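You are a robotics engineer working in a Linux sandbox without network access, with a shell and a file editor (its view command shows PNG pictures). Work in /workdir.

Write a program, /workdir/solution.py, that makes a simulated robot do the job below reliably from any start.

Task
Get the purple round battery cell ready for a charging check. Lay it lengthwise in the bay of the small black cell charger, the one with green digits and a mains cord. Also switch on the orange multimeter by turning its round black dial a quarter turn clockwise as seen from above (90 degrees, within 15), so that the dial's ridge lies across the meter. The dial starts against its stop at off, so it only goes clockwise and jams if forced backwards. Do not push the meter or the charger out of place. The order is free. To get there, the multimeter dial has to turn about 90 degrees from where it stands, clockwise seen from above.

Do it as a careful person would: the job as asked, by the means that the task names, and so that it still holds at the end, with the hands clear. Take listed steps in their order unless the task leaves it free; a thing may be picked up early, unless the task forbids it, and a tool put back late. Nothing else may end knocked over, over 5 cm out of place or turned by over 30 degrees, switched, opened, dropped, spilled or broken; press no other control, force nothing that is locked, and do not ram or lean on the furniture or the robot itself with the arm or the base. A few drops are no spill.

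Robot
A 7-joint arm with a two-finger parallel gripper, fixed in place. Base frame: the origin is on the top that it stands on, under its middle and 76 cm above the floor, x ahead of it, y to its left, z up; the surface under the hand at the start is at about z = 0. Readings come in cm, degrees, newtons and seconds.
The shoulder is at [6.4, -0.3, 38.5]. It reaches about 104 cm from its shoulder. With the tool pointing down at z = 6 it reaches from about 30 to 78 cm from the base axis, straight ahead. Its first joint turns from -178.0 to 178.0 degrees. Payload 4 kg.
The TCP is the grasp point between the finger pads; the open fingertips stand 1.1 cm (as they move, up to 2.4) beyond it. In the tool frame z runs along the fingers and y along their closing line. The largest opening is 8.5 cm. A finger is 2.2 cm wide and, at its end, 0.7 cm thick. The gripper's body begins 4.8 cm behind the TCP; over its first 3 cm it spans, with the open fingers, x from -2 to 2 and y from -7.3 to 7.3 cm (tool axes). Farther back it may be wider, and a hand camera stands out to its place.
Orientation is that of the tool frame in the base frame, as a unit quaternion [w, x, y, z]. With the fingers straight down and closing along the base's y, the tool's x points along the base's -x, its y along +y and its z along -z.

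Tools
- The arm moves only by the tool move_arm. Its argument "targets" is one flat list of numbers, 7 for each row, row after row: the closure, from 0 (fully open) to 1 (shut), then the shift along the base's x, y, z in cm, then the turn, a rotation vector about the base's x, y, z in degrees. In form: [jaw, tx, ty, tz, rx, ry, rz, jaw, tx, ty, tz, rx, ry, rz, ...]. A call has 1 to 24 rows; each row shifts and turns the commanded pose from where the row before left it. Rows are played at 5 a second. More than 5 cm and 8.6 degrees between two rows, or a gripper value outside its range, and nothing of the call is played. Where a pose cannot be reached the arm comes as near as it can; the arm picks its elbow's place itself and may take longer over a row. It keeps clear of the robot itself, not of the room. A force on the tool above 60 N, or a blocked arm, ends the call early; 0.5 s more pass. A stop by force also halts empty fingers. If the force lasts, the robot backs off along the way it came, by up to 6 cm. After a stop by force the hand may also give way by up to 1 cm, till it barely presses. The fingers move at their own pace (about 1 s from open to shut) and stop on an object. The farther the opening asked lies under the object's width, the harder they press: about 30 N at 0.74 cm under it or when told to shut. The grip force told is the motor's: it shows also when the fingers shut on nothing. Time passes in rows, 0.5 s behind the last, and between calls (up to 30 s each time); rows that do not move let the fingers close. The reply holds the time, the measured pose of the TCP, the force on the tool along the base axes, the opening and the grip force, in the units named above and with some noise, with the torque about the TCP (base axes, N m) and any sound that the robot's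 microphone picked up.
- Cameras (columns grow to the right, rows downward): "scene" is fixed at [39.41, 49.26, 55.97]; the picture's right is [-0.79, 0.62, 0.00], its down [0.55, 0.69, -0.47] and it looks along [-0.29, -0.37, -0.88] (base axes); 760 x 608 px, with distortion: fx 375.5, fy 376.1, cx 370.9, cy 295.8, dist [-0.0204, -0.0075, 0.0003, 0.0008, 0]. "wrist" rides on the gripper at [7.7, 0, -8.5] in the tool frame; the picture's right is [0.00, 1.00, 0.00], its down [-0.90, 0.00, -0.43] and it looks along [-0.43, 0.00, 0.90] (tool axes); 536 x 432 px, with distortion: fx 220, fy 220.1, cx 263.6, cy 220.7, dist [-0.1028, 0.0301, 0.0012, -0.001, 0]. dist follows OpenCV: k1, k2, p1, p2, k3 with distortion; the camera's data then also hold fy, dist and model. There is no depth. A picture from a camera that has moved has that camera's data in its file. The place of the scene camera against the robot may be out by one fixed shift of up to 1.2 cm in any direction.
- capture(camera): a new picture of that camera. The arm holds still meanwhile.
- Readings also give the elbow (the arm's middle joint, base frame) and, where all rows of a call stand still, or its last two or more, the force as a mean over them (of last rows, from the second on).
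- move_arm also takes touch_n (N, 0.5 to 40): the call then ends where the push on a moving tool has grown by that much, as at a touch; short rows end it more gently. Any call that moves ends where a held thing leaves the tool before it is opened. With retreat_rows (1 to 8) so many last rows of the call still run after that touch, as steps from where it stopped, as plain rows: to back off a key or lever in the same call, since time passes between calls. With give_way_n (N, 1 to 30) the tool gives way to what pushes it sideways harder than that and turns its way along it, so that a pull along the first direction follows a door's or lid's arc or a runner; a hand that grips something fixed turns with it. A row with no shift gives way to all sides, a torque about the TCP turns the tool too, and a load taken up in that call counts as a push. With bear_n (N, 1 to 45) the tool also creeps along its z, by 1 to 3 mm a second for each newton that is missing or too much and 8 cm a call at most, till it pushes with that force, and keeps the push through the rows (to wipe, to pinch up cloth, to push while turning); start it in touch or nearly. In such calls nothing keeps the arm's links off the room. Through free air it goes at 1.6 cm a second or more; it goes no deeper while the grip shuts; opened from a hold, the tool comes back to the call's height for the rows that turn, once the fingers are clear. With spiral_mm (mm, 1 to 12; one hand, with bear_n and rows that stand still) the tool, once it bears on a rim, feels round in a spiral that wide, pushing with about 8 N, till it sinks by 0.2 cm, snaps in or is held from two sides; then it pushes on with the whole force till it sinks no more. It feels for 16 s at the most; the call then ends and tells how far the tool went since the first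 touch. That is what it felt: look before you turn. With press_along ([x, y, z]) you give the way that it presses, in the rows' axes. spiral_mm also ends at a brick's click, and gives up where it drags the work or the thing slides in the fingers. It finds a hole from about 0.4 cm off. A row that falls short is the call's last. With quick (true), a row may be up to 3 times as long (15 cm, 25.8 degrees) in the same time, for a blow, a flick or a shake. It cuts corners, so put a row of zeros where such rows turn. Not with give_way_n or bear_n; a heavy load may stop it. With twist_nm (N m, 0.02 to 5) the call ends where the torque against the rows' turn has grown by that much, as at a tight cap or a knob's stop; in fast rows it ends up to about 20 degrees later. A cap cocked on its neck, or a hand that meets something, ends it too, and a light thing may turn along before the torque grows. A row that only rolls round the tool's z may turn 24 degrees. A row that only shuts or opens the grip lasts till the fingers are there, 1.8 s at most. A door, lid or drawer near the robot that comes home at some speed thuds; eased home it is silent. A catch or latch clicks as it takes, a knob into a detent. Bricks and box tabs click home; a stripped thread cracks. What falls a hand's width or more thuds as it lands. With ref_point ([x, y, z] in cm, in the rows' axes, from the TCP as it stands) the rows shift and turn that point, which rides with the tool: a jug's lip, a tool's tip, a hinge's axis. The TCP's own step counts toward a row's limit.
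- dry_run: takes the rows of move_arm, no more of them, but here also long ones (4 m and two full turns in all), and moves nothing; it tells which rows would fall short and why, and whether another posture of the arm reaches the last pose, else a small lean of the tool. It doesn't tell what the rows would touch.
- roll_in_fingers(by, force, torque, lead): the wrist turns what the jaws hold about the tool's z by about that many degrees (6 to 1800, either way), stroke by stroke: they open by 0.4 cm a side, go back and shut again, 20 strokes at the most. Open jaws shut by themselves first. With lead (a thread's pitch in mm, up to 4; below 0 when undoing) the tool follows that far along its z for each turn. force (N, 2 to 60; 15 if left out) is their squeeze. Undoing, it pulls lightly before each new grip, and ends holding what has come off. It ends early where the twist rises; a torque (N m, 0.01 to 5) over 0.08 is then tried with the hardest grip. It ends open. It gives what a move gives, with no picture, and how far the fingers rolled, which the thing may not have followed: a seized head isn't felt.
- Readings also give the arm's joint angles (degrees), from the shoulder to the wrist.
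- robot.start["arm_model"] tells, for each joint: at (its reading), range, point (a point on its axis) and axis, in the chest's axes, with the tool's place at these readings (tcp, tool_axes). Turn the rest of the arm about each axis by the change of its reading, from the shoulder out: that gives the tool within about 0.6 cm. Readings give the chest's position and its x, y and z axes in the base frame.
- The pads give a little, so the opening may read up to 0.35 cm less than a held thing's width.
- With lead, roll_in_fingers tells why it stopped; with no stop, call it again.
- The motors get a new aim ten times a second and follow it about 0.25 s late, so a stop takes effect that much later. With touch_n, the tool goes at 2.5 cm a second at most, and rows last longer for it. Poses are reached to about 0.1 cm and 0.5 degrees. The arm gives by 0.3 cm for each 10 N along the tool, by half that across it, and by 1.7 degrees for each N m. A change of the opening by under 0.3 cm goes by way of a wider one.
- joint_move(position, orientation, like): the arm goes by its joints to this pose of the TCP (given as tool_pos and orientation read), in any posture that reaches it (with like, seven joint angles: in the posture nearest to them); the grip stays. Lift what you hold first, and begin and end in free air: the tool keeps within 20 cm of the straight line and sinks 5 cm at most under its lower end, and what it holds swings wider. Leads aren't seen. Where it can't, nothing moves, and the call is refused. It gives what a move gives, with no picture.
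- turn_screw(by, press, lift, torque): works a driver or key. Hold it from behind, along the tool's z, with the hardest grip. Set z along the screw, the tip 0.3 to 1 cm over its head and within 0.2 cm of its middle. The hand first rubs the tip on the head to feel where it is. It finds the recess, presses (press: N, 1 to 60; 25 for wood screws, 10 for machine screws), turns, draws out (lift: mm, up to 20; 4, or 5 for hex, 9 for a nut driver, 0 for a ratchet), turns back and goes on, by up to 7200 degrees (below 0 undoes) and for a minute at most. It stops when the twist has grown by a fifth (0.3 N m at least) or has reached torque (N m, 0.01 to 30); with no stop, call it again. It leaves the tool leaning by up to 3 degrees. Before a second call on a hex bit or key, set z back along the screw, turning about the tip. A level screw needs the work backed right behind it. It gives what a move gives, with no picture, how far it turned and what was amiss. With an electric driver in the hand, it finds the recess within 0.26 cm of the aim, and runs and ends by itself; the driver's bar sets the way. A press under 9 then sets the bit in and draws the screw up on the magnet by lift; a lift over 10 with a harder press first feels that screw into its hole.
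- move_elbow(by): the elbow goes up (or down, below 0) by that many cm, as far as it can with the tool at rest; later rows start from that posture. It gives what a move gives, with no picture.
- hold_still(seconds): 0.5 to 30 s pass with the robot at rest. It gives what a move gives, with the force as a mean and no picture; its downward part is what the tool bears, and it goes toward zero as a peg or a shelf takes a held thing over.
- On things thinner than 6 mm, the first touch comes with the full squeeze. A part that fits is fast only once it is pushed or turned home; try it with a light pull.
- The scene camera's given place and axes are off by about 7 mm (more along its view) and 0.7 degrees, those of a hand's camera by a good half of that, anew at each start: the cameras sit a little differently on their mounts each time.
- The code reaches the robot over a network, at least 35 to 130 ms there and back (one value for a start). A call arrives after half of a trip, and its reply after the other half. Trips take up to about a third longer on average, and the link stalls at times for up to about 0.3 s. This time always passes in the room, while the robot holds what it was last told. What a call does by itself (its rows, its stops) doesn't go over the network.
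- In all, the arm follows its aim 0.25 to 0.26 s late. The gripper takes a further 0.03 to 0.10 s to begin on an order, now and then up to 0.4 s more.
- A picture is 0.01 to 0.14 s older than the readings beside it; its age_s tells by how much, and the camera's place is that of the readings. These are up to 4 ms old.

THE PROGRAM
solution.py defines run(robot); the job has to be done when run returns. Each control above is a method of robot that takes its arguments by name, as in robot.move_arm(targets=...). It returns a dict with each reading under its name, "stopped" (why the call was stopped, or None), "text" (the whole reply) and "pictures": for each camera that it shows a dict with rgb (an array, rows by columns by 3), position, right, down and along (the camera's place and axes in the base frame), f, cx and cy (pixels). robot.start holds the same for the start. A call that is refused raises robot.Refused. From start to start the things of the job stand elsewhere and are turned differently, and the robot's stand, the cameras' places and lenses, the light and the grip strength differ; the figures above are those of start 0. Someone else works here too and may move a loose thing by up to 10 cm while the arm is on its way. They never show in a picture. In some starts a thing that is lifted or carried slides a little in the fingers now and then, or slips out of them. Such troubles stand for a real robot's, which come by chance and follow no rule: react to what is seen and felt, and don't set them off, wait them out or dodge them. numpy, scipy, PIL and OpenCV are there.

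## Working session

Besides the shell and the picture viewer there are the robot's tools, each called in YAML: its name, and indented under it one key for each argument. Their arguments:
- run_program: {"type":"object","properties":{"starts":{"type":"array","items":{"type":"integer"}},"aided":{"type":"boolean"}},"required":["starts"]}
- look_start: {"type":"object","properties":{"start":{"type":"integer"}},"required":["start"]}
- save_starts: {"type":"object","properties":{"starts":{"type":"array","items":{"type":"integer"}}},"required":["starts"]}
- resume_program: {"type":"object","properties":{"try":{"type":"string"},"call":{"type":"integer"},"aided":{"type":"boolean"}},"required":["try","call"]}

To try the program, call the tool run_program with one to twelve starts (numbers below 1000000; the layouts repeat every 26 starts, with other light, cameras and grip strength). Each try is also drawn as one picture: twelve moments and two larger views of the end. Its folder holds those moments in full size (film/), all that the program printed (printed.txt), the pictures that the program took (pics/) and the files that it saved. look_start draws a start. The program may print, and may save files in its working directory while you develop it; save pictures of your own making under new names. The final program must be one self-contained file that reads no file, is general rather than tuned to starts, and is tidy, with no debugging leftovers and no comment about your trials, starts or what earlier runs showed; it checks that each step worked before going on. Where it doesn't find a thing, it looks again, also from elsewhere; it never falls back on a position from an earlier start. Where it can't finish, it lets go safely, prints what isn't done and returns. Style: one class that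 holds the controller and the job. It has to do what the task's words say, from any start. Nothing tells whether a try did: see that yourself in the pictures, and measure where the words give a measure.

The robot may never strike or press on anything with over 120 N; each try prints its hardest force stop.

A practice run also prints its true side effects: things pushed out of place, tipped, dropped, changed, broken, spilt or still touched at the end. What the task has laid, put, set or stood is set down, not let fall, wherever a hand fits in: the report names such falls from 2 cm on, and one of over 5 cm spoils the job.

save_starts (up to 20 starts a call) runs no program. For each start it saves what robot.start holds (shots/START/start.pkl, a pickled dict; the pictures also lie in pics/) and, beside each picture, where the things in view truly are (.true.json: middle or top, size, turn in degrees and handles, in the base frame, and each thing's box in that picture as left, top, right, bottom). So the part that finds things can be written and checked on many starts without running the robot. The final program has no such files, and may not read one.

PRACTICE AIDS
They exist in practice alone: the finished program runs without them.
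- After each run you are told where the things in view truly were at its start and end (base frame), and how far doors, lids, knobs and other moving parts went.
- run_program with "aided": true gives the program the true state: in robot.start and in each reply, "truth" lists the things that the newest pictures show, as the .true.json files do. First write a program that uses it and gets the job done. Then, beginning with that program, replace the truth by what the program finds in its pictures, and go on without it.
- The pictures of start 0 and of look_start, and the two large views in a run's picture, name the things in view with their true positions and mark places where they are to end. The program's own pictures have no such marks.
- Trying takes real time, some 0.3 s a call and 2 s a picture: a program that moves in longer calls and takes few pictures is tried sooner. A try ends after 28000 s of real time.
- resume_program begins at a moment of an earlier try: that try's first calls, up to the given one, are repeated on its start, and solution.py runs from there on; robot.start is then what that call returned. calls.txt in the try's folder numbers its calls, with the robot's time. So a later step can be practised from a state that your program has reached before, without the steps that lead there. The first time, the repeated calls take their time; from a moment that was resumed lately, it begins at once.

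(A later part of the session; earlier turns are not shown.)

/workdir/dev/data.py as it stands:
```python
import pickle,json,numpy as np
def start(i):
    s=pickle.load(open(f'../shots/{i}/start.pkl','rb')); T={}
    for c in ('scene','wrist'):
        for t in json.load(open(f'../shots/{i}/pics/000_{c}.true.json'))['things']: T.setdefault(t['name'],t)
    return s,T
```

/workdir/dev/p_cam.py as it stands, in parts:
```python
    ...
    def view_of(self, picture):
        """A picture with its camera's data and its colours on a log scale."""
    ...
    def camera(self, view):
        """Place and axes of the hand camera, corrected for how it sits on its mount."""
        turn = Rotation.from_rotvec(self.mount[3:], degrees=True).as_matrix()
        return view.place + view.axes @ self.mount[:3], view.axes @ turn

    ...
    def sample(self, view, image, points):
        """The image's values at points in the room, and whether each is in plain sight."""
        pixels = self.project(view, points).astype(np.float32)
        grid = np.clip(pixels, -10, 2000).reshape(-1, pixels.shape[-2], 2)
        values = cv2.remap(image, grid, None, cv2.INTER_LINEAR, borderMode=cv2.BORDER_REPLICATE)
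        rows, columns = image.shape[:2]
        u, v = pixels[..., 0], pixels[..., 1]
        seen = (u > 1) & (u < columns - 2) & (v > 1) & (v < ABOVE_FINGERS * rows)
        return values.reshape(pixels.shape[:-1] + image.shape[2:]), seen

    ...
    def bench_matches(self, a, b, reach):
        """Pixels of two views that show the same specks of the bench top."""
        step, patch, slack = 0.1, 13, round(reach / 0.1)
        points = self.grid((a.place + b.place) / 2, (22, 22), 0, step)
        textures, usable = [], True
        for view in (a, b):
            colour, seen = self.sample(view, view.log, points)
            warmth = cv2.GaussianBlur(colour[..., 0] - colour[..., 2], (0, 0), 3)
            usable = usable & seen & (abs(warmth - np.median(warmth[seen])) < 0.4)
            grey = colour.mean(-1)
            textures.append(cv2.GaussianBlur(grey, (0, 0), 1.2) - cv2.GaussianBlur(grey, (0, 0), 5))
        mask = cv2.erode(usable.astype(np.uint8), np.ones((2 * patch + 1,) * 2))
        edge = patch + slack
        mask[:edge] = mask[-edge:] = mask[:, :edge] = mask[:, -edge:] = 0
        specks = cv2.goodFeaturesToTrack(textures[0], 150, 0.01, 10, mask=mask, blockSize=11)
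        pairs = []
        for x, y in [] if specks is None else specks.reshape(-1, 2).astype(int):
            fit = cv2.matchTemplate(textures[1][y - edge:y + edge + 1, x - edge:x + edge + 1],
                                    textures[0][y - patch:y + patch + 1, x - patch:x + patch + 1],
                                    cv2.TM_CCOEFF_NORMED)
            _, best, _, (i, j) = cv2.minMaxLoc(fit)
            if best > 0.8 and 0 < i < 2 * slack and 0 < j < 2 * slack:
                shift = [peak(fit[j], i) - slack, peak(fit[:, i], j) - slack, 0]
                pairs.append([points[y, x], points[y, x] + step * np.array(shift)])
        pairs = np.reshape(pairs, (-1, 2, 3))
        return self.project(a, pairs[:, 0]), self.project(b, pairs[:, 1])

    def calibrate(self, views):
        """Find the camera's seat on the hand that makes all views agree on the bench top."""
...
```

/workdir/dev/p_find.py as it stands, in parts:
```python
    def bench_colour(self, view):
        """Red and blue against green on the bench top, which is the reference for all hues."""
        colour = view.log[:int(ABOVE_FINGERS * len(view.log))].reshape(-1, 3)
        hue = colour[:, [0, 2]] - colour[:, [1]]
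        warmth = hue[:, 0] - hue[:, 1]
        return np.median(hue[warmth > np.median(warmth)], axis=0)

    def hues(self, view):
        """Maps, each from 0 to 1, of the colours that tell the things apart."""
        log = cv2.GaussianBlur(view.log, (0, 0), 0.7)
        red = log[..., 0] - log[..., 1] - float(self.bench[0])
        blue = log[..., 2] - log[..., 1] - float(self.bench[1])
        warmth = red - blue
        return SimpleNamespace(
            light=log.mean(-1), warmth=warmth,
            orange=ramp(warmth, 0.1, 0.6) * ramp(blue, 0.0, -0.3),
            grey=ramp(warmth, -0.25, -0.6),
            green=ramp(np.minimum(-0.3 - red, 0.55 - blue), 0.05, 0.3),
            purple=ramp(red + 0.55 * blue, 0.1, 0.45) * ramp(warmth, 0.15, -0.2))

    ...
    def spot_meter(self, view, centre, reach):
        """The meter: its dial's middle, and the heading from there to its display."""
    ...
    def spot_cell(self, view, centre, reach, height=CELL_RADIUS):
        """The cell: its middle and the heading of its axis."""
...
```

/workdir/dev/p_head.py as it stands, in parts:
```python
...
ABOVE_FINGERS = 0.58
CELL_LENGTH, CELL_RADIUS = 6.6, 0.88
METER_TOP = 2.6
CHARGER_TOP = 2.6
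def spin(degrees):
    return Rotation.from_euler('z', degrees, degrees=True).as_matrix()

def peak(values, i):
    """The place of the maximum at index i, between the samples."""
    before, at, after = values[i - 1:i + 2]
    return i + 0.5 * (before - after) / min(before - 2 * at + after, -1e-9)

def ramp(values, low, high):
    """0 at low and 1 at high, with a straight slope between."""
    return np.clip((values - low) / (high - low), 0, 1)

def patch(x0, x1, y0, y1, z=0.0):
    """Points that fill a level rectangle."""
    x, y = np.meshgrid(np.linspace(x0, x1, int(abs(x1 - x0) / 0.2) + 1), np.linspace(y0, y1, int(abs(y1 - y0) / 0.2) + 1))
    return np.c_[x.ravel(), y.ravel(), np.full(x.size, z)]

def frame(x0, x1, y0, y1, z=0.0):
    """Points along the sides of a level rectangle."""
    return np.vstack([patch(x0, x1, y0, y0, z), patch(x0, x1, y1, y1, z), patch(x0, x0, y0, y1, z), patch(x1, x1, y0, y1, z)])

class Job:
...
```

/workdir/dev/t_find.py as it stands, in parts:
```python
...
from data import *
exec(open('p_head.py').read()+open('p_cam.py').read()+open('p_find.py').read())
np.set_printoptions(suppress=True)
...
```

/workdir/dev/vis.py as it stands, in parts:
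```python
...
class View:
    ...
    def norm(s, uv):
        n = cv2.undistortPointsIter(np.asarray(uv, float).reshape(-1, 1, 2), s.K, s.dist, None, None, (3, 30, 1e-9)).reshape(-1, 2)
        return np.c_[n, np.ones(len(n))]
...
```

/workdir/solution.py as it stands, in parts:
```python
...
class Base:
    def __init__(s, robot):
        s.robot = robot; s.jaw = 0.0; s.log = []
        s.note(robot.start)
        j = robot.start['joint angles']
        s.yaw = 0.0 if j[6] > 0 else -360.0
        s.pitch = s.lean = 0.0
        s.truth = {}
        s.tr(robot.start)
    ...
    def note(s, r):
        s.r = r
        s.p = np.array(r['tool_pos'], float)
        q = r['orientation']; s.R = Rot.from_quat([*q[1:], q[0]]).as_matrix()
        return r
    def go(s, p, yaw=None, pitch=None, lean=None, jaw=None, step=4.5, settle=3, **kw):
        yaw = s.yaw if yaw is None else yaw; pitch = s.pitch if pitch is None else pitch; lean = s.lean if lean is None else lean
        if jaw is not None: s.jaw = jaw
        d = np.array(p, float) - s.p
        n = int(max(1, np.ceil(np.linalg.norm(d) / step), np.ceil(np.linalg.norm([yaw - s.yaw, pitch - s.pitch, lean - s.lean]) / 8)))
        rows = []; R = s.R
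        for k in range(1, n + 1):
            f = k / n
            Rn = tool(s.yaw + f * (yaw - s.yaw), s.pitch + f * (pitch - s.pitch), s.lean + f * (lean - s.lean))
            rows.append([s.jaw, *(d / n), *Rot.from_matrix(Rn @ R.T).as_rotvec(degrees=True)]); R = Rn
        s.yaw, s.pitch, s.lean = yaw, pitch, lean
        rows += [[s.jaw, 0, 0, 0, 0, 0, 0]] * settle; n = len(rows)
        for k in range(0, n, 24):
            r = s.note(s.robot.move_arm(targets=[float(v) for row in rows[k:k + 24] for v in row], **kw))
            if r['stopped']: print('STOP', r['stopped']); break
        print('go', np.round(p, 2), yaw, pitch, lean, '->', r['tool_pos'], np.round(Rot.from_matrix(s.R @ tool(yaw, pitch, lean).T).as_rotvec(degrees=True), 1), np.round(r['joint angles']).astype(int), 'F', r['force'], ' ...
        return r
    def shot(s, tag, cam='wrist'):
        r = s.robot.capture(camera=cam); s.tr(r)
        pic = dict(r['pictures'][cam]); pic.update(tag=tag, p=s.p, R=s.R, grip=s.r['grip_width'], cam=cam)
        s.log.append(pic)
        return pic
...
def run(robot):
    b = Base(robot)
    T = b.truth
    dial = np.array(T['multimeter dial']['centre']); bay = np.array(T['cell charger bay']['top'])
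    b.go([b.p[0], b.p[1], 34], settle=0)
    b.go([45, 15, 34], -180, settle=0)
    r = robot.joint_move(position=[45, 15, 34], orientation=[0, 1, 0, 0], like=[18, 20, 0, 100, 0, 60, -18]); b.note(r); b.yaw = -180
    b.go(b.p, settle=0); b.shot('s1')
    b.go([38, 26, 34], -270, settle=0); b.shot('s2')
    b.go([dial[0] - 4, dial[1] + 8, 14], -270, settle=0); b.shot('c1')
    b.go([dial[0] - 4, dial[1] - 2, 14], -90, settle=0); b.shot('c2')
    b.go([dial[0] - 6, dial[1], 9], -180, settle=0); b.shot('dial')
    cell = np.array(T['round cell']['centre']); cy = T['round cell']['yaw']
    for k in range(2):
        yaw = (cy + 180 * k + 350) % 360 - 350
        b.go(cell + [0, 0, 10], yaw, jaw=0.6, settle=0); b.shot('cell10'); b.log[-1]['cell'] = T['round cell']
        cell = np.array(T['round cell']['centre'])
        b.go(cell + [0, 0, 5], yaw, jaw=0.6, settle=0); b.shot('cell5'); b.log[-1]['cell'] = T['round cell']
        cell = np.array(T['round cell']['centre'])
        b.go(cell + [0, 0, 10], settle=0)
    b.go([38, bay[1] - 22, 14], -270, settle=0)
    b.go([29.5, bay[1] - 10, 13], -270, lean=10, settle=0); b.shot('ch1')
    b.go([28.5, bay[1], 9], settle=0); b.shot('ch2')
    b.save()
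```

View /workdir/dev/s1.png

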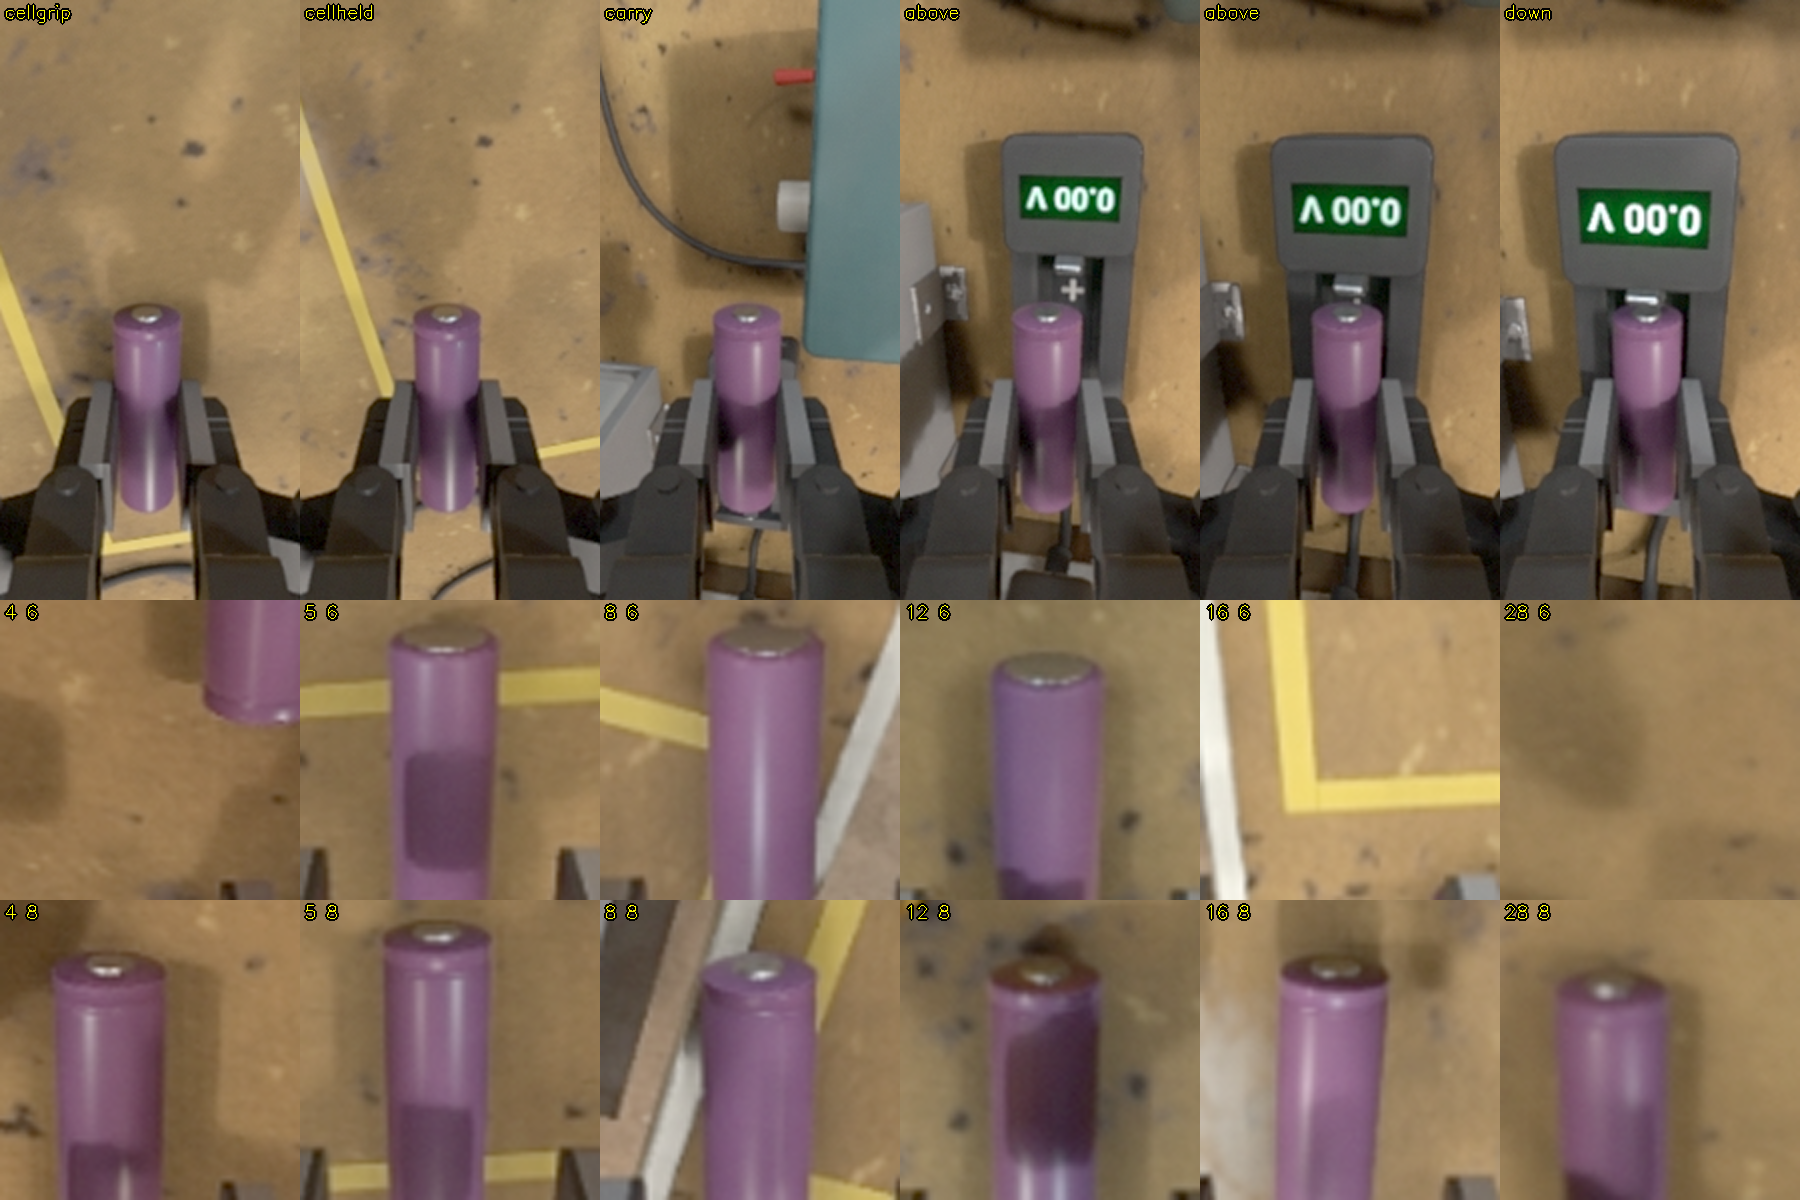

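```bash
cd /workdir/dev; python - <<'EOF'
import re
s=open('p_cam.py').read()
s=s.replace("seen = (u > 1) & (u < columns - 2) & (v > 1) & (v < ABOVE_FINGERS * rows)","seen = (u > 1) & (u < columns - 2) & (v > 1) & (v < rows - 2)")
s=s.replace("""            warmth = cv2.GaussianBlur(colour[..., 0] - colour[..., 2], (0, 0), 3)
            usable = usable & seen & (abs(warmth - np.median(warmth[seen])) < 0.4)
""","""            warmth = cv2.GaussianBlur(colour[..., 0] - colour[..., 2], (0, 0), 3)
            usable = usable & seen & (abs(warmth - self.bench[0] + self.bench[1]) < 0.4)
""")
s=s.replace("and whether each is in plain sight","and whether each is in the picture")
open('p_cam.py','w').write(s)
s=open('p_find.py').read()
s=s.replace("""        return SimpleNamespace(
            light=log.mean(-1), warmth=warmth,""","""        clear = (np.arange(len(log)) < ABOVE_FINGERS * len(log))[:, None]
        return SimpleNamespace(
            light=log.mean(-1), warmth=warmth, magenta=red + 0.55 * blue,""").replace("grey=ramp(warmth, -0.25, -0.6),","grey=ramp(warmth, -0.25, -0.6) * clear,")
open('p_find.py','w').write(s)
EOF
cat > p_fit.py <<'EOF'
    def fit_edges(self, view, images, edges, guess, spread):
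        """Shift a model until each image is highest on the first of its pair of point sets and lowest on the second.

        edges(values) gives one such pair for each image. Returns the values and each image's contrast.
        """
        def contrasts(values):
            return np.array([np.subtract(*(self.sample(view, image, points)[0].mean() for points in pair))
                             for image, pair in zip(smooth, edges(values))])

        guess, spread = np.array(guess, float), np.array(spread, float)
        steps = np.zeros(len(guess))
        for blur, size in ((2.0, 1.0), (0.5, 0.3)):
            smooth = [cv2.GaussianBlur(image, (0, 0), blur) for image in images]
            simplex = steps + size * np.vstack([np.zeros(len(guess)), np.eye(len(guess))])
            steps = minimize(lambda s: 0.002 * s @ s - contrasts(guess + s * spread).sum(), steps, method='Nelder-Mead',
                             options=dict(initial_simplex=simplex, xatol=0.02, fatol=1e-4)).x
        return guess + steps * spread, contrasts(guess + steps * spread)

    def fit_level(self, view, parts, thing, spread):
        """Refine a level thing's place and heading from (image, high points, low points) in its own frame."""
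        def edges(values):
            turn, place = spin(values[2]).T, [values[0], values[1], thing.place[2]]
            return [(high @ turn + place, low @ turn + place) for _, high, low in parts]

        (x, y, heading), contrast = self.fit_edges(view, [part[0] for part in parts], edges,
                                                   [*thing.place[:2], thing.heading], spread)
        return SimpleNamespace(place=np.array([x, y, thing.place[2]]), heading=heading, contrast=contrast)

    def fit_meter(self, view, meter):
        """The meter from close by, with the heading of the dial's white pointer."""
        light = self.hues(view).light
        around = np.radians(np.arange(0, 360, 4.0))
        circle = np.c_[np.cos(around), np.sin(around), 0 * around]
        parts = [(light, DIAL_RING * circle, (DIAL_RING - 0.25) * circle),
                 (light, frame(LCD[0]+.1, LCD[1]-.1, -LCD[2]+.1, LCD[2]-.1), frame(LCD[0]-.1, LCD[1]+.1, -LCD[2]-.1, LCD[2]+.1))]
        meter = self.fit_level(view, parts, meter, [0.2, 0.2, 3])
        angles = np.radians(np.arange(360.0))[:, None]
        radii = np.linspace(0.55, 1.1, 8)
        spokes = np.stack([radii * np.cos(angles), radii * np.sin(angles), RIDGE_TOP - METER_TOP + 0 * radii * angles], -1)
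        shine = self.sample(view, light, meter.place + spokes)[0].mean(-1)
        shine = gaussian_filter1d(shine, 4, mode='wrap') - gaussian_filter1d(shine, 20, mode='wrap')
        meter.pointer = float(shine.argmax()); meter.shine=shine.max()
        return meter

    def fit_charger(self, view, charger):
        """The charger, from the edges of its display and of its sides."""
        hue = self.hues(view)
        camera = (self.camera(view)[0] - charger.place) @ spin(charger.heading)

        def sides(half):
            lines = []
            for side in (-1, 1):
                for x0, x1, top in ((-1.3, 1.3, CHARGER_TOP), (2.3, 4.5, BAY_WALL_TOP)):
                    height = 0.2 if side * camera[1] > CHARGER_HALF_WIDTH else top
                    lines.append(patch(x0, x1, side * half, side * half, height - CHARGER_TOP))
            return np.vstack(lines)

        parts = [(np.clip(-hue.magenta, 0, 1), frame(-0.57, 0.57, -1.47, 1.47), frame(-0.77, 0.77, -1.67, 1.67)),
                 (np.clip(hue.warmth, -0.8, 0), sides(CHARGER_HALF_WIDTH + 0.12), sides(CHARGER_HALF_WIDTH - 0.12))]
        return self.fit_level(view, parts, charger, [0.3, 0.3, 4])

    def cell_outline(self, view, centre, axis, margin):
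        """Points on the outline of the cell, grown by the margin, as this view sees it: sides and ends."""
        sight = self.camera(view)[0] - centre
        facing = sight - (sight @ axis) * axis
        facing /= np.linalg.norm(facing)
        radius, half = CELL_RADIUS + margin, BODY_HALF + margin
        across = np.cross(axis, facing)
        along = np.linspace(-3.0, 3.0, 25)[:, None] * axis
        angles = np.radians(np.linspace(-60, 60, 13))[:, None]
        ends = [end * half * axis + (radius - 0.04) * (np.sin(angles) * across + np.cos(angles) * facing * (-1 if end * sight @ axis > half else 1))
                for end in (-1, 1)]
        return centre + np.vstack([along + radius * across, along - radius * across]), centre + np.vstack(ends)

    def fit_cell(self, view, pose, guess, spread):
        """Fit the cell's outline; pose(values) gives its middle and its axis."""
        def edges(values):
            return zip(*(self.cell_outline(view, *pose(values), margin) for margin in (-0.08, 0.08)))

        magenta = np.clip(self.hues(view).magenta, 0, 0.7)
        values, contrast = self.fit_edges(view, [magenta, magenta], edges, guess, spread)
        centre, axis = pose(values)
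        return SimpleNamespace(place=centre, axis=axis, values=values, contrast=contrast,
                               heading=np.degrees(np.arctan2(axis[1], axis[0])))

    def fit_lying_cell(self, view, cell):
        return self.fit_cell(view, lambda v: (np.array([v[0], v[1], cell.place[2]]), spin(v[2])[:, 0]),
                             [*cell.place[:2], cell.heading], [0.3, 0.3, 5])

    def plus_sign(self, view, cell):
        """How much the end that faces the camera is sleeve round a small button rather than a wide metal disc."""
        axis = cell.axis * np.sign((self.camera(view)[0] - cell.place) @ cell.axis)
        across = np.cross(axis, [0, 0, 1.0])
        hue = self.hues(view)
        face = [cell.place + BODY_HALF * axis + side * r * across + [0, 0, z]
                for side in (-1, 1) for r in (0.45, 0.5, 0.55) for z in (-0.2, -0.1, 0, 0.1)]
        return float(self.sample(view, hue.magenta, np.array(face))[0].mean())

EOF
cat >> p_head.py <<'EOF'
EOF
sed -i 's/^CHARGER_TOP = 2.6/CHARGER_TOP = 2.6\nfrom scipy.ndimage import gaussian_filter1d\nDIAL_RING=1.55; RIDGE_TOP=3.6; LCD=[2.8,4.7,2.1]; BAY_WALL_TOP=1.9; CHARGER_HALF_WIDTH=2.2; BODY_HALF=3.22/' p_head.py
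cat > t_fit.py <<'EOF'
import pickle,time,sys
from data import *
exec(open('p_head.py').read()+open('p_cam.py').read()+open('p_find.py').read()+open('p_fit.py').read())
np.set_printoptions(suppress=True,precision=2,linewidth=200)
for s in (4,5,8,12,16,28):
    D=pickle.load(open(f'../runs/010_start{s}/log.pkl','rb')); T=D['truth']; L=D['log']
    j=Job(); V=[j.view_of(l) for l in L]; j.bench=j.bench_colour(V[0]); ok=j.calibrate(V[:5]); print(s,ok,j.mount,j.dbg[1])
    pickle.dump(j.mount,open(f'../runs/010_start{s}/m.pkl','wb'))
    d=np.array(T['multimeter dial']['centre']); b=np.array(T['cell charger bay']['top'])
    for k in (2,3,4):
        t=time.time(); m=j.spot_meter(V[k],d,5); f=j.fit_meter(V[k],m); print('  meter',k,round(m.score,2),(f.place-d)[:2],round(f.heading,1),f.pointer,round(f.shine,2),f.contrast,round(time.time()-t,1))
    for k in (0,1,9,10):
        m=SimpleNamespace(place=np.array([b[0]+.3,b[1]-5.55-.3,2.6]),heading=95.); f=j.fit_charger(V[k],m); print('  charger',k,(f.place-b)[:2],round(f.heading,1),f.contrast)
    for k in (5,6,7,8):
        c=L[k]['cell']; m=j.spot_cell(V[k],L[k]['p'],14); f=j.fit_lying_cell(V[k],m)
        print('  cell',k,round(m.score,2),((f.place-c['centre'])@spin(c['yaw']))[:2],round((f.heading-c['yaw']+90)%180-90,1),f.contrast,'plus',round(j.plus_sign(V[k],f),2), 'off',np.linalg.norm(L[k]['p'][:2]-c['centre'][:2]).round(1))
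EOF
python t_fit.py
```

```text
4 True [ 0.47 -0.17  0.5  -0.04 -0.01 -0.02] 0.6089290639657463
  meter 2 0.59 [-0.12 -0.01] 180.0 181.0 0.67 [0.67 0.88] 0.3
  meter 3 0.58 [-0.1  -0.01] 180.1 180.0 0.59 [0.54 0.76] 0.3
  meter 4 0.61 [-0.15 -0.02] 180.1 180.0 0.66 [0.7  0.88] 0.3
  charger 0 [-0.16 -5.65] 96.7 [0.34 0.09]
  charger 1 [-0.17 -5.61] 93.5 [0.37 0.15]
  charger 9 [-0.12 -5.61] 91.7 [0.51 0.3 ]
  charger 10 [-0.15 -5.6 ] 90.2 [0.78 0.47]
  cell 5 1.0 [ 0.15 -0.02] 0.4 [0.33 0.25] plus 0.29 off 0.1
  cell 6 0.98 [ 0.46 -0.17] -0.1 [0.44 0.54] plus 0.6 off 6.6
  cell 7 0.99 [ 0.14 -0.05] -0.1 [0.36 0.34] plus 0.5 off 2.5
  cell 8 0.98 [ 0.14 -0.09] 0.3 [0.44 0.39] plus 0.5 off 0.1
5 True [-0.31  0.24 -0.16 -0.24  0.25  0.  ] 0.9327480383182873
  meter 2 0.55 [-0.04  0.07] 180.3 180.0 0.69 [0.76 0.84] 0.3
  meter 3 0.56 [-0.05  0.02] 179.9 180.0 0.59 [0.54 0.72] 0.3
  meter 4 0.59 [-0.06  0.12] 180.1 180.0 0.76 [0.78 0.97] 0.3
  charger 0 [-0.09 -5.57] 92.7 [0.27 0.12]
  charger 1 [ 0.03 -5.49] 92.6 [0.31 0.14]
  charger 9 [-0.08 -5.47] 90.2 [0.51 0.28]
  charger 10 [-0.03 -5.48] 90.2 [0.78 0.51]
  cell 5 1.0 [0.09 0.05] -0.0 [0.35 0.26] plus 0.41 off 0.2
  cell 6 1.0 [-0.02 -0.01] 0.0 [0.4  0.26] plus 0.09 off 0.0
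  cell 7 0.99 [-0.16  0.07] 0.2 [0.36 0.29] plus 0.61 off 0.1
  cell 8 0.99 [-0.15  0.06] 0.2 [0.42 0.31] plus 0.53 off 0.1
8 True [-0.59 -0.11  0.61 -0.04 -0.07  0.17] 1.1251512585805776
  meter 2 0.57 [ 0.07 -0.01] 180.1 181.0 0.65 [0.69 0.84] 0.4
  meter 3 0.59 [0.1  0.05] 180.3 179.0 0.56 [0.53 0.73] 0.3
  meter 4 0.61 [0.06 0.11] 180.0 181.0 0.66 [0.7  0.88] 0.3
  charger 0 [ 0.1  -5.47] 94.2 [0.3  0.09]
  charger 1 [-0.01 -5.54] 94.8 [0.31 0.17]
  charger 9 [-0.06 -5.46] 91.1 [0.56 0.28]
  charger 10 [ 0.07 -5.55] 90.0 [0.79 0.57]
  cell 5 0.99 [-0.09  0.07] -0.0 [0.37 0.24] plus 0.21 off 0.1
  cell 6 0.97 [-0.16 -0.01] 0.4 [0.42 0.29] plus 0.11 off 0.1
  cell 7 1.0 [-0.17  0.05] 0.1 [0.36 0.3 ] plus 0.54 off 0.3
  cell 8 0.98 [-0.16  0.13] 0.1 [0.42 0.34] plus 0.55 off 0.2
12 True [-0.31 -0.34  0.28 -0.13 -0.06 -0.08] 0.6386784013410345
  meter 2 0.56 [-0.1   0.09] 179.6 181.0 0.6 [0.67 0.78] 0.3
  meter 3 0.57 [-0.1   0.05] 179.7 177.0 0.59 [0.49 0.74] 0.3
  meter 4 0.56 [-0.1   0.11] 179.9 180.0 0.67 [0.66 0.79] 0.3
  charger 0 [ 0.09 -5.47] 90.2 [0.24 0.12]
  charger 1 [ 0.06 -5.36] 92.7 [0.17 0.16]
  charger 9 [-0.07 -5.5 ] 90.1 [0.56 0.31]
  charger 10 [-0.1  -5.49] 89.8 [0.79 0.55]
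  cell 5 1.0 [0.05 0.07] 0.3 [0.3  0.26] plus 0.3 off 0.1
  cell 6 1.0 [-0.01  0.11] 1.0 [0.32 0.29] plus 0.09 off 0.0
  cell 7 0.97 [-0.15  0.14] 0.1 [0.32 0.24] plus 0.63 off 0.0
  cell 8 0.94 [0.02 0.15] 0.3 [0.38 0.24] plus 0.32 off 0.0
16 True [ 0.06 -0.16 -0.13 -0.06 -0.23 -0.27] 0.5774213537222295
  meter 2 0.53 [0.04 0.01] 179.6 180.0 0.64 [0.71 0.78] 0.4
  meter 3 0.53 [0.06 0.  ] 180.0 177.0 0.48 [0.54 0.66] 0.4
  meter 4 0.56 [0.01 0.04] 180.1 181.0 0.74 [0.79 0.9 ] 0.4
  charger 0 [ 0.1  -5.58] 95.4 [0.2  0.11]
  charger 1 [ 0.12 -5.57] 91.5 [0.19 0.16]
  charger 9 [ 0.09 -5.59] 91.2 [0.51 0.29]
  charger 10 [ 0.05 -5.57] 89.9 [0.81 0.49]
  cell 5 1.0 [ 0.12 -0.05] 0.3 [0.32 0.25] plus 0.37 off 0.1
  cell 6 0.62 [ 0.07 -1.18] 10.9 [0.1  0.08] plus 0.03 off 5.5
  cell 7 1.0 [-0.19 -0.05] -0.6 [0.32 0.28] plus 0.68 off 0.1
  cell 8 0.99 [-0.06 -0.07] -0.5 [0.4  0.27] plus 0.4 off 0.0
28 True [ 0.13 -0.52  0.22 -0.1   0.17  0.05] 0.7753450130845312
  meter 2 0.54 [-0.03 -0.01] 180.1 180.0 0.61 [0.59 0.7 ] 0.4
  meter 3 0.56 [-0.05 -0.04] 179.5 177.0 0.42 [0.41 0.6 ] 0.5
  meter 4 0.55 [-0.1   0.01] 180.1 181.0 0.62 [0.68 0.75] 0.4
  charger 0 [ 0.07 -5.6 ] 99.0 [0.19 0.09]
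  charger 1 [ 0.08 -5.57] 93.8 [0.2  0.16]
  charger 9 [ 0.   -5.56] 91.3 [0.38 0.32]
  charger 10 [-0.03 -5.58] 89.9 [0.72 0.47]
  cell 5 0.99 [ 0.09 -0.04] 0.2 [0.29 0.22] plus 0.4 off 0.1
  cell 6 0.99 [ 1.06 -0.05] -0.6 [0.26 0.12] plus 0.71 off 5.2
  cell 7 0.99 [-0.13  0.03] 0.9 [0.3  0.27] plus 0.55 off 0.1
  cell 8 0.99 [-0.11  0.  ] 1.0 [0.36 0.3 ] plus 0.54 off 0.0
```

```bash
cd /workdir/dev; cat > main.py <<'EOF'
"""Switch the multimeter on and lay the purple cell in the charger's bay.

Every place comes from the hand camera. Lengths are in cm, angles in degrees, forces in N.
The hand's attitude is (yaw, lean, pitch); at zero the fingers point down and close along the base's y.
"""
from itertools import combinations
from types import SimpleNamespace

import cv2
import numpy as np
from scipy.ndimage import gaussian_filter1d
from scipy.optimize import least_squares, minimize
from scipy.spatial.transform import Rotation

# The hand
FULL_OPENING = 8.5
FINGERTIP = 2.4             # how far the tips of nearly shut fingers stand beyond the TCP
ABOVE_FINGERS = 0.58        # share of the hand camera's rows that the fingers leave free
UP = np.array([0.0, 0.0, 1.0])

# Where the hand looks over the bench from
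LOOKOUTS = [(45, 15), (27, 38), (50, 30), (45, -8), (24, 50), (34, 20)]
LOOKOUT_HEIGHT = 34.0
READY_POSTURE = [18, 20, 0, 100, 0, 60, -18]

# The meter, from the middle of its dial, with x toward its display
METER_TOP, DIAL_TOP, RIDGE_TOP = 2.6, 2.87, 3.6
DIAL_RING = 1.55
METER_DISPLAY = (2.8, 4.7, -2.1, 2.1)

# The cell
CELL_RADIUS, CELL_HALF = 0.88, 3.22
GRASP_DEPTH = 1.95          # its axis lies this far beyond the TCP, so that the fingers can lower it into the bay
CARRY_HEIGHT = 8.0

# The charger, from the middle of its display, with x along the bay
CHARGER_TOP, BAY_WALL_TOP, CHARGER_HALF_WIDTH = 2.6, 1.9, 2.2
CHARGER_DISPLAY = (-0.67, 0.67, -1.57, 1.57)
SEAT_ALONG, SEAT_HEIGHT = 5.65, 1.9
BAY_LEAN = -10.0            # the hand leans away from the cabinet that stands beside the charger
BAY_APPROACH = [(-16.5, -6.5, 8.3), (-5.5, -1.0, 9.3), (-1.5, 0.7, 8.7), (SEAT_ALONG, 0.7, 7.3)]


def spin(degrees):
    return Rotation.from_euler('z', degrees, degrees=True).as_matrix()


def wrap(degrees, period=360):
    return (degrees + period / 2) % period - period / 2


def bearing(vector):
    return np.degrees(np.arctan2(vector[1], vector[0]))


def hand_axes(attitude):
    return Rotation.from_euler('ZXY', attitude, degrees=True).as_matrix() * [-1, 1, -1]


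def at_height(place, height):
    return np.array([place[0], place[1], height], float)


def ramp(values, low, high):
    """0 at low and 1 at high, with a straight slope between."""
    return np.clip((values - low) / (high - low), 0, 1)


def peak(values, i):
    """The place of the maximum at index i, between the samples."""
    before, at, after = values[i - 1:i + 2]
    return i + 0.5 * (before - after) / min(before - 2 * at + after, -1e-9)


def patch(x0, x1, y0, y1, z=0.0):
    """Points that fill a level rectangle."""
    x, y = np.meshgrid(np.linspace(x0, x1, int((x1 - x0) / 0.2) + 1), np.linspace(y0, y1, int((y1 - y0) / 0.2) + 1))
    return np.c_[x.ravel(), y.ravel(), np.full(x.size, z)]


def frame(x0, x1, y0, y1, grow=0.0):
    """Points along the sides of a level rectangle."""
    x0, x1, y0, y1 = x0 - grow, x1 + grow, y0 - grow, y1 + grow
    return np.vstack([patch(x0, x1, y0, y0), patch(x0, x1, y1, y1), patch(x0, x0, y0, y1), patch(x1, x1, y0, y1)])


def grid(centre, half, height, step):
    """A level, square grid of points."""
    x, y = np.meshgrid(*[np.arange(-round(half / step), round(half / step) + 1) * step] * 2)
    return np.stack([x, y, 0 * x], -1) + at_height(centre, height)


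class Job:
    """The controller and the job. A step that cannot be finished raises RuntimeError."""

    def __init__(self, robot):
        self.robot = robot
        self.jaw = 0.0
        self.mount = np.zeros(6)
        self.bench = self.meter = self.charger = self.cell = None
        self.note(robot.start)

    # ------------------------------------------------------------------ arm

    def note(self, reply):
        """Take in a reply's readings; the yaw is wound as the wrist is. True if the call ran to its end."""
        self.place = np.array(reply['tool_pos'], float)
        self.axes = Rotation.from_quat(np.roll(reply['orientation'], -1)).as_matrix()
        self.attitude = Rotation.from_matrix(self.axes * [-1, 1, -1]).as_euler('ZXY', degrees=True)
        wound = reply['joint angles'][6] - 180 + bearing(self.place)
        self.attitude[0] = wound + wrap(self.attitude[0] - wound)
        self.width, self.squeeze = reply['grip_width'], reply['finger_force']
        return not reply.get('stopped')

    def play(self, steps, **options):
        """Play steps of shift and turn with the present jaw."""
        for first in range(0, len(steps), 24):
            rows = [float(value) for step in steps[first:first + 24] for value in (self.jaw, *step)]
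            if not self.note(self.robot.move_arm(targets=rows, **options)):
                return False
        return True

    def move(self, place, attitude=None, step=4.0, **options):
        """Go in a straight line to this pose."""
        attitude = self.attitude if attitude is None else np.array(attitude, float)
        shift, turn = np.asarray(place, float) - self.place, attitude - self.attitude
        count = int(max(np.linalg.norm(shift) / step, np.linalg.norm(turn) / 8)) + 1
        path = [hand_axes(self.attitude + turn * k / count) for k in range(count + 1)]
        return self.play([(*shift / count, *Rotation.from_matrix(after @ before.T).as_rotvec(degrees=True))
                          for before, after in zip(path, path[1:])], **options)

    def move_exactly(self, place, attitude, step=4.0):
        """Go to this pose and take up what the arm falls short of it."""
        for _ in range(3):
            if not self.move(place, attitude, step):
                return False
            if np.linalg.norm(self.place - place) < 0.08:
                break
        return np.linalg.norm(self.place - place) < 0.3

    def feel(self, shift, force, step=0.12):
        """Advance slowly; True if something pushed back with this force on the way."""
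        return not self.move(self.place + shift, step=step, touch_n=force)

    def back_off(self, distance):
        return self.move(self.place - distance * self.axes[:, 2], step=1.5)

    def set_opening(self, opening):
        self.jaw = 1 - opening / FULL_OPENING
        self.play([np.zeros(6)] * 2)

    def holds_cell(self):
        return self.jaw == 1 and 1.4 < self.width < 2.1 and self.squeeze > 5

    @staticmethod
    def handy_yaw(yaw, place, period=360):
        """The equivalent of this yaw that winds the wrist least at this place."""
        middle = bearing(place) - 180
        return middle + wrap(yaw - middle, period)

    def travel(self, place, attitude):
        """Go across at the greater of the two heights."""
        height = max(self.place[2], place[2])
        for via, turned in ((at_height(self.place, height), None), (at_height(place, height), attitude), (place, attitude)):
            if np.linalg.norm(via - self.place) > 0.3 or turned is not None and abs(turned - self.attitude).max() > 1:
                if not self.move(via, turned):
                    raise RuntimeError('the arm was stopped on its way')

    # ------------------------------------------------------------------ camera

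    def look(self):
        return self.view_of(self.robot.capture(camera='wrist')['pictures']['wrist'])

    @staticmethod
    def view_of(picture):
        """A picture's colours on a log scale, with its camera's data."""
        axes = np.array([picture['right'], picture['down'], picture['along']], float).T
        lens = [[picture['f'], 0, picture['cx']], [0, picture.get('fy', picture['f']), picture['cy']], [0, 0, 1]]
        return SimpleNamespace(log=np.log(np.asarray(picture['rgb'], np.float32) + 6), lens=np.array(lens, float),
                               dist=np.array(picture.get('dist', np.zeros(5)), float),
                               place=np.array(picture['position'], float), axes=Rotation.from_matrix(axes).as_matrix())

    def camera(self, view):
        """Place and axes of the hand camera, corrected for how it sits on its mount."""
        turn = cv2.Rodrigues(np.radians(self.mount[3:]))[0]
        return view.place + view.axes @ self.mount[:3], view.axes @ turn

    def project(self, view, points):
        place, axes = self.camera(view)
        local = (np.asarray(points, float) - place) @ axes
        depth = np.maximum(local[..., 2], 1e-3)
        x, y = local[..., 0] / depth, local[..., 1] / depth
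        r2 = np.minimum(x * x + y * y, 9)
        k1, k2, p1, p2, k3 = view.dist
        gain = 1 + r2 * (k1 + r2 * (k2 + r2 * k3))
        u = x * gain + 2 * p1 * x * y + p2 * (r2 + 2 * x * x)
        v = y * gain + 2 * p2 * x * y + p1 * (r2 + 2 * y * y)
        return np.stack([u, v], -1) * view.lens.diagonal()[:2] + view.lens[:2, 2]

    def on_bench(self, view, pixels):
        """Where the rays through these pixels meet the bench top."""
        place, axes = self.camera(view)
        flat = cv2.undistortPointsIter(pixels.reshape(-1, 1, 2), view.lens, view.dist, None, None, (3, 20, 1e-8))
        rays = np.c_[flat.reshape(-1, 2), np.ones(len(flat))] @ axes.T
        return place - rays * (place[2] / rays[:, 2])[:, None]

    def sample(self, view, image, points):
        """The image's values at points in the room; 0 outside the picture."""
        pixels = np.clip(self.project(view, points), -10, 2000).astype(np.float32)
        values = cv2.remap(image, pixels.reshape(-1, pixels.shape[-2], 2), None, cv2.INTER_LINEAR)
        return values.reshape(pixels.shape[:-1] + image.shape[2:])

    def edge_gap(self, view, place):
        """How far to either side of an edge it is probed: a pixel and a half at that distance."""
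        return 1.5 * np.linalg.norm(view.place - place) / view.lens[0, 0]

    @staticmethod
    def bench_colour(view):
        """Red and blue against green on the bench top, the reference for all hues."""
        colour = view.log[:int(ABOVE_FINGERS * len(view.log))].reshape(-1, 3)
        hue = colour[:, [0, 2]] - colour[:, [1]]
        warmth = hue[:, 0] - hue[:, 1]
        return np.median(hue[warmth > np.median(warmth)], axis=0)

    def hues(self, view):
        """Maps of the colours that tell the things apart; the last four run from 0 to 1."""
        log = cv2.GaussianBlur(view.log, (0, 0), 0.7)
        red = log[..., 0] - log[..., 1] - self.bench[0]
        blue = log[..., 2] - log[..., 1] - self.bench[1]
        warmth, magenta = red - blue, red + 0.55 * blue
        free = (np.arange(len(log)) < ABOVE_FINGERS * len(log))[:, None]
        return SimpleNamespace(light=log.mean(-1), warmth=warmth, magenta=magenta,
                               orange=ramp(warmth, 0.1, 0.6) * ramp(blue, 0.0, -0.3),
                               grey=ramp(warmth, -0.25, -0.6) * free,
                               green=ramp(np.minimum(-0.3 - red, 0.55 - blue), 0.05, 0.3),
                               purple=ramp(magenta, 0.1, 0.45) * ramp(warmth, 0.15, -0.2))

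    def bench_matches(self, a, b, reach):
        """Pixels of two views that show the same specks of the bench top."""
        step, size = 0.1, 13
        slack = round(reach / step)
        points = grid((a.place + b.place) / 2, 22, 0, step)
        textures, usable = [], True
        for view in (a, b):
            colour = self.sample(view, view.log, points)
            warmth = cv2.GaussianBlur(colour[..., 0] - colour[..., 2], (0, 0), 3) - self.bench[0] + self.bench[1]
            light = colour.mean(-1)
            usable = usable & (light > 1.7) & (abs(warmth) < 0.4)
            textures.append(cv2.GaussianBlur(light, (0, 0), 1.2) - cv2.GaussianBlur(light, (0, 0), 5))
        mask = cv2.erode(usable.astype(np.uint8), np.ones((2 * size + 5,) * 2))
        edge = size + slack
        mask[:edge] = mask[-edge:] = mask[:, :edge] = mask[:, -edge:] = 0
        specks = cv2.goodFeaturesToTrack(textures[0], 120, 0.01, 10, mask=mask, blockSize=11)
        pairs = []
        for x, y in [] if specks is None else specks.reshape(-1, 2).astype(int):
            fit = cv2.matchTemplate(textures[1][y - edge:y + edge + 1, x - edge:x + edge + 1],
                                    textures[0][y - size:y + size + 1, x - size:x + size + 1], cv2.TM_CCOEFF_NORMED)
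            _, best, _, (i, j) = cv2.minMaxLoc(fit)
            if best > 0.8 and 0 < i < 2 * slack and 0 < j < 2 * slack:
                shift = np.array([peak(fit[j], i) - slack, peak(fit[:, i], j) - slack, 0])
                pairs.append([points[y, x], points[y, x] + step * shift])
        pairs = np.reshape(pairs, (-1, 2, 3))
        return self.project(a, pairs[:, 0]), self.project(b, pairs[:, 1])

    def calibrate(self, views):
        """Find the camera's seat on its mount that makes all views agree on the bench top."""
        def misfit(mount):
            self.mount = mount
            gaps = [(self.on_bench(a, in_a) - self.on_bench(b, in_b))[:, :2].ravel() for a, b, in_a, in_b in matches]
            return np.r_[np.concatenate(gaps) / 0.03, mount / 0.4]

        self.mount = np.zeros(6)
        for reach in (2.5, 0.8):
            matches = [(a, b, *self.bench_matches(a, b, reach)) for a, b in combinations(views, 2)]
            matches = [match for match in matches if len(match[2]) >= 4]
            if len(matches) < 4:
                return False
            for scale in (8, 1):
                self.mount = least_squares(misfit, self.mount, loss='cauchy', f_scale=scale).x
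        return np.median(abs(misfit(self.mount))) < 3 and abs(self.mount).max() < 2

    # ------------------------------------------------------------------ finding things

    def search(self, view, parts, centre, reach, least):
        """The place and heading, level with the centre, where a pattern of (map, points) pairs scores best."""
        step = 0.25
        size = round(max(np.linalg.norm(shape, axis=1).max() for _, shape in parts) / step) + 1
        points = grid(centre, reach + size * step, centre[2], step)
        maps = [self.sample(view, image, points) for image, _ in parts]
        inside = np.linalg.norm(points - centre, axis=-1) <= reach
        best = None
        for heading in range(0, 360, 6):
            score = inside.astype(np.float32)
            for values, (_, shape) in zip(maps, parts):
                x, y, _ = np.round(shape @ spin(heading).T / step).astype(int).T + size
                kernel = np.zeros((2 * size + 1,) * 2, np.float32)
                np.add.at(kernel, (y, x), 1 / len(shape))
                score *= cv2.filter2D(values, -1, kernel)
            if score.max() > least:
                least = score.max()
                best = SimpleNamespace(place=points.reshape(-1, 3)[score.argmax()], heading=heading, score=least)
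        return best

    def fit_edges(self, view, images, edges, guess, spread):
        """Adjust a model so that each image falls most steeply across its edges.

        edges(values) gives, for each image, points on the high and on the low side.
        Returns the values and the contrast reached in each image.
        """
        def contrasts(values):
            return np.array([self.sample(view, image, high).mean() - self.sample(view, image, low).mean()
                             for image, (high, low) in zip(smooth, edges(values))])

        def cost(steps):
            return 0.002 * steps @ steps - contrasts(guess + steps * spread).sum()

        guess, spread = np.array(guess, float), np.array(spread, float)
        steps = np.zeros(len(guess))
        for blur, size in ((2.0, 1.0), (0.5, 0.4)):
            smooth = [cv2.GaussianBlur(image, (0, 0), blur) for image in images]
            simplex = steps + size * np.eye(len(guess) + 1, len(guess), -1)
            steps = minimize(cost, steps, method='Nelder-Mead',
                             options=dict(initial_simplex=simplex, xatol=0.02, fatol=1e-4)).x
        return guess + steps * spread, contrasts(guess + steps * spread)

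    def fit_level(self, view, parts, thing):
        """Refine a level thing's place and heading from (image, high points, low points) in its own frame."""
        def edges(values):
            turn, place = spin(values[2]).T, at_height(values, thing.place[2])
            return [(high @ turn + place, low @ turn + place) for _, high, low in parts]

        values, contrast = self.fit_edges(view, [part[0] for part in parts], edges,
                                          [*thing.place[:2], thing.heading], [0.25, 0.25, 4])
        return SimpleNamespace(place=at_height(values, thing.place[2]), heading=values[2], contrast=contrast)

    def spot_meter(self, view, near, reach):
        """The meter, by its orange rim, dark face and pale display."""
        hue = self.hues(view)
        contrast = hue.light - cv2.blur(hue.light, (41, 41))
        parts = [(hue.orange, frame(-4.4, 6.2, -2.9, 2.9)),
                 (hue.grey * ramp(contrast, 0.5, 0.0), patch(-2.0, 2.0, -2.0, 2.0)),
                 (hue.grey * ramp(contrast, -0.2, 0.2), patch(3.2, 4.4, -1.6, 1.6))]
        return self.search(view, parts, at_height(near, METER_TOP), reach, 0.2)

    def fit_meter(self, view, meter):
        """The meter from close by, with the heading of the white pointer on the dial's ridge."""
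        light = self.hues(view).light
        around = np.radians(np.arange(360))
        circle = np.c_[np.cos(around), np.sin(around), 0 * around]
        meter = self.fit_level(view, [(light, DIAL_RING * circle[::4], (DIAL_RING - 0.25) * circle[::4]),
                                      (light, frame(*METER_DISPLAY, -0.1), frame(*METER_DISPLAY, 0.1))], meter)
        spokes = at_height(meter.place, RIDGE_TOP) + np.linspace(0.55, 1.1, 8)[:, None, None] * circle
        shine = self.sample(view, light, spokes).mean(0)
        shine = gaussian_filter1d(shine, 4, mode='wrap') - gaussian_filter1d(shine, 20, mode='wrap')
        meter.pointer = float(shine.argmax())
        return meter if meter.contrast.min() > 0.2 and shine.max() > 0.15 else None

    def spot_charger(self, view, near, reach):
        """The charger, by its green display at the end of a long dark body."""
        hue = self.hues(view)
        beside = np.vstack([patch(-1.5, 7, -3, -3), patch(-1.5, 7, 3, 3), patch(-2.8, -2.8, -2, 2)])
        parts = [(hue.green, patch(-0.4, 0.4, -1.3, 1.3)),
                 (hue.grey * (1 - hue.green), patch(1.2, 8.0, -1.8, 1.8)),
                 (1 - 0.7 * hue.grey, beside)]
        return self.search(view, parts, at_height(near, CHARGER_TOP), reach, 0.6)

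    def fit_charger(self, view, charger):
        """The charger, from the edges of its display and of its sides."""
        hue, gap = self.hues(view), self.edge_gap(view, charger.place)
        aside = (self.camera(view)[0] - charger.place) @ spin(charger.heading)[:, 1]
        walls = [(-1.3, 1.3, CHARGER_TOP), (2.3, 3.5 if gap < 0.15 else 8.5, BAY_WALL_TOP)]

        def sides(half):
            return np.vstack([patch(x0, x1, side * half, side * half,
                                    (0.2 if side * aside > CHARGER_HALF_WIDTH else top) - CHARGER_TOP)
                              for side in (-1, 1) for x0, x1, top in walls])

        parts = [(np.clip(-hue.magenta, 0, 1), frame(*CHARGER_DISPLAY, -gap), frame(*CHARGER_DISPLAY, gap)),
                 (np.clip(hue.warmth, -0.8, 0), sides(CHARGER_HALF_WIDTH + gap), sides(CHARGER_HALF_WIDTH - gap))]
        charger = self.fit_level(view, parts, charger)
        return charger if charger.contrast[0] > 0.2 else None

    def spot_cell(self, view, near, reach, least, height=CELL_RADIUS):
        """The cell, as a purple bar of its size with no purple around it."""
        purple = self.hues(view).purple
        parts = [(purple, patch(-3.0, 3.0, -0.6, 0.6)),
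                 (1 - purple, frame(-3.9, 3.9, -1.5, 1.5)),
                 (1 - purple, np.vstack([patch(end, end, -0.6, 0.6) for end in (-4.3, 4.3)]))]
        return self.search(view, parts, at_height(near, height), reach, least)

    def cell_outline(self, view, centre, axis, grow):
        """Points on the outline of the cell as this view sees it: its sides and its ends."""
        sight = self.camera(view)[0] - centre
        facing = sight - (sight @ axis) * axis
        facing /= np.linalg.norm(facing)
        across = np.cross(axis, facing)
        radius, half = CELL_RADIUS + grow, CELL_HALF + grow
        along = np.linspace(-3.0, 3.0, 25)[:, None] * axis
        angles = np.radians(np.linspace(-60, 60, 13))[:, None]
        ends = []
        for end in (-1, 1):
            rim = -facing if end * sight @ axis > half else facing
            ends.append(end * half * axis + (radius - 0.04) * (np.sin(angles) * across + np.cos(angles) * rim))
        return centre + np.vstack([along + radius * across, along - radius * across]), centre + np.vstack(ends)

    def fit_cell(self, view, pose, guess, spread):
        """Fit the cell's outline; pose(values) gives its middle and its axis."""
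        def edges(values):
            return zip(*(self.cell_outline(view, *pose(values), grow) for grow in (-gap, gap)))

        gap = self.edge_gap(view, pose(guess)[0])
        magenta = np.clip(self.hues(view).magenta, 0, 0.7)
        values, contrast = self.fit_edges(view, [magenta, magenta], edges, guess, spread)
        place, axis = pose(values)
        cell = SimpleNamespace(place=place, axis=axis, heading=bearing(axis), values=values, contrast=contrast)
        return cell if contrast.min() > 0.13 else None

    def lying_cell(self, view, near, reach, height=CELL_RADIUS):
        """The cell where it lies level, or None."""
        rough = self.spot_cell(view, near, reach, 0.55, height)
        return rough and self.fit_cell(view, lambda v: (at_height(v, height), spin(v[2])[:, 0]),
                                       [*rough.place[:2], rough.heading], [0.3, 0.3, 5])

    def held_cell(self, view):
        """The cell in the fingers, or None. Its values are its middle in the tool's frame, its skew and its pitch."""
        def pose(values):
            axis = self.axes @ [1, *np.tan(np.radians(values[3:]))]
            return self.place + self.axes @ values[:3], axis / np.linalg.norm(axis)

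        expected = self.place + GRASP_DEPTH * self.axes[:, 2]
        rough = self.spot_cell(view, expected, 3.0, 0.4, expected[2])
        return rough and self.fit_cell(view, pose, [(rough.place - expected) @ self.axes[:, 0], 0, GRASP_DEPTH, 0, 0],
                                       [0.3, 0.1, 0.08, 1, 1.5])

    def plus_sign(self, view, cell):
        """How purple the end facing the camera is: the sleeve rings the plus button, the minus end is bare."""
        axis = cell.axis * np.sign((view.place - cell.place) @ cell.axis)
        face = [cell.place + CELL_HALF * axis + aside * np.cross(axis, UP) + rise * UP
                for aside in (-0.55, -0.45, 0.45, 0.55) for rise in (-0.2, -0.1, 0.0, 0.1)]
        return self.sample(view, self.hues(view).magenta, np.array(face)).mean()

    # ------------------------------------------------------------------ survey

    def look_out(self, spot):
        self.set_opening(FULL_OPENING)
        self.travel(at_height(spot, LOOKOUT_HEIGHT), (-180, 0, 0))
        return self.look()

    def survey(self):
        """Find the three things from above and calibrate the hand camera over the bench."""
        self.travel(at_height(LOOKOUTS[0], LOOKOUT_HEIGHT), (-180, 0, 0))
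        self.note(self.robot.joint_move(position=[*LOOKOUTS[0], LOOKOUT_HEIGHT], orientation=[0, 1, 0, 0],
                                        like=READY_POSTURE))
        views, charger_view = [], None
        for spot in LOOKOUTS:
            views.append(self.look_out(spot))
            view = views[-1]
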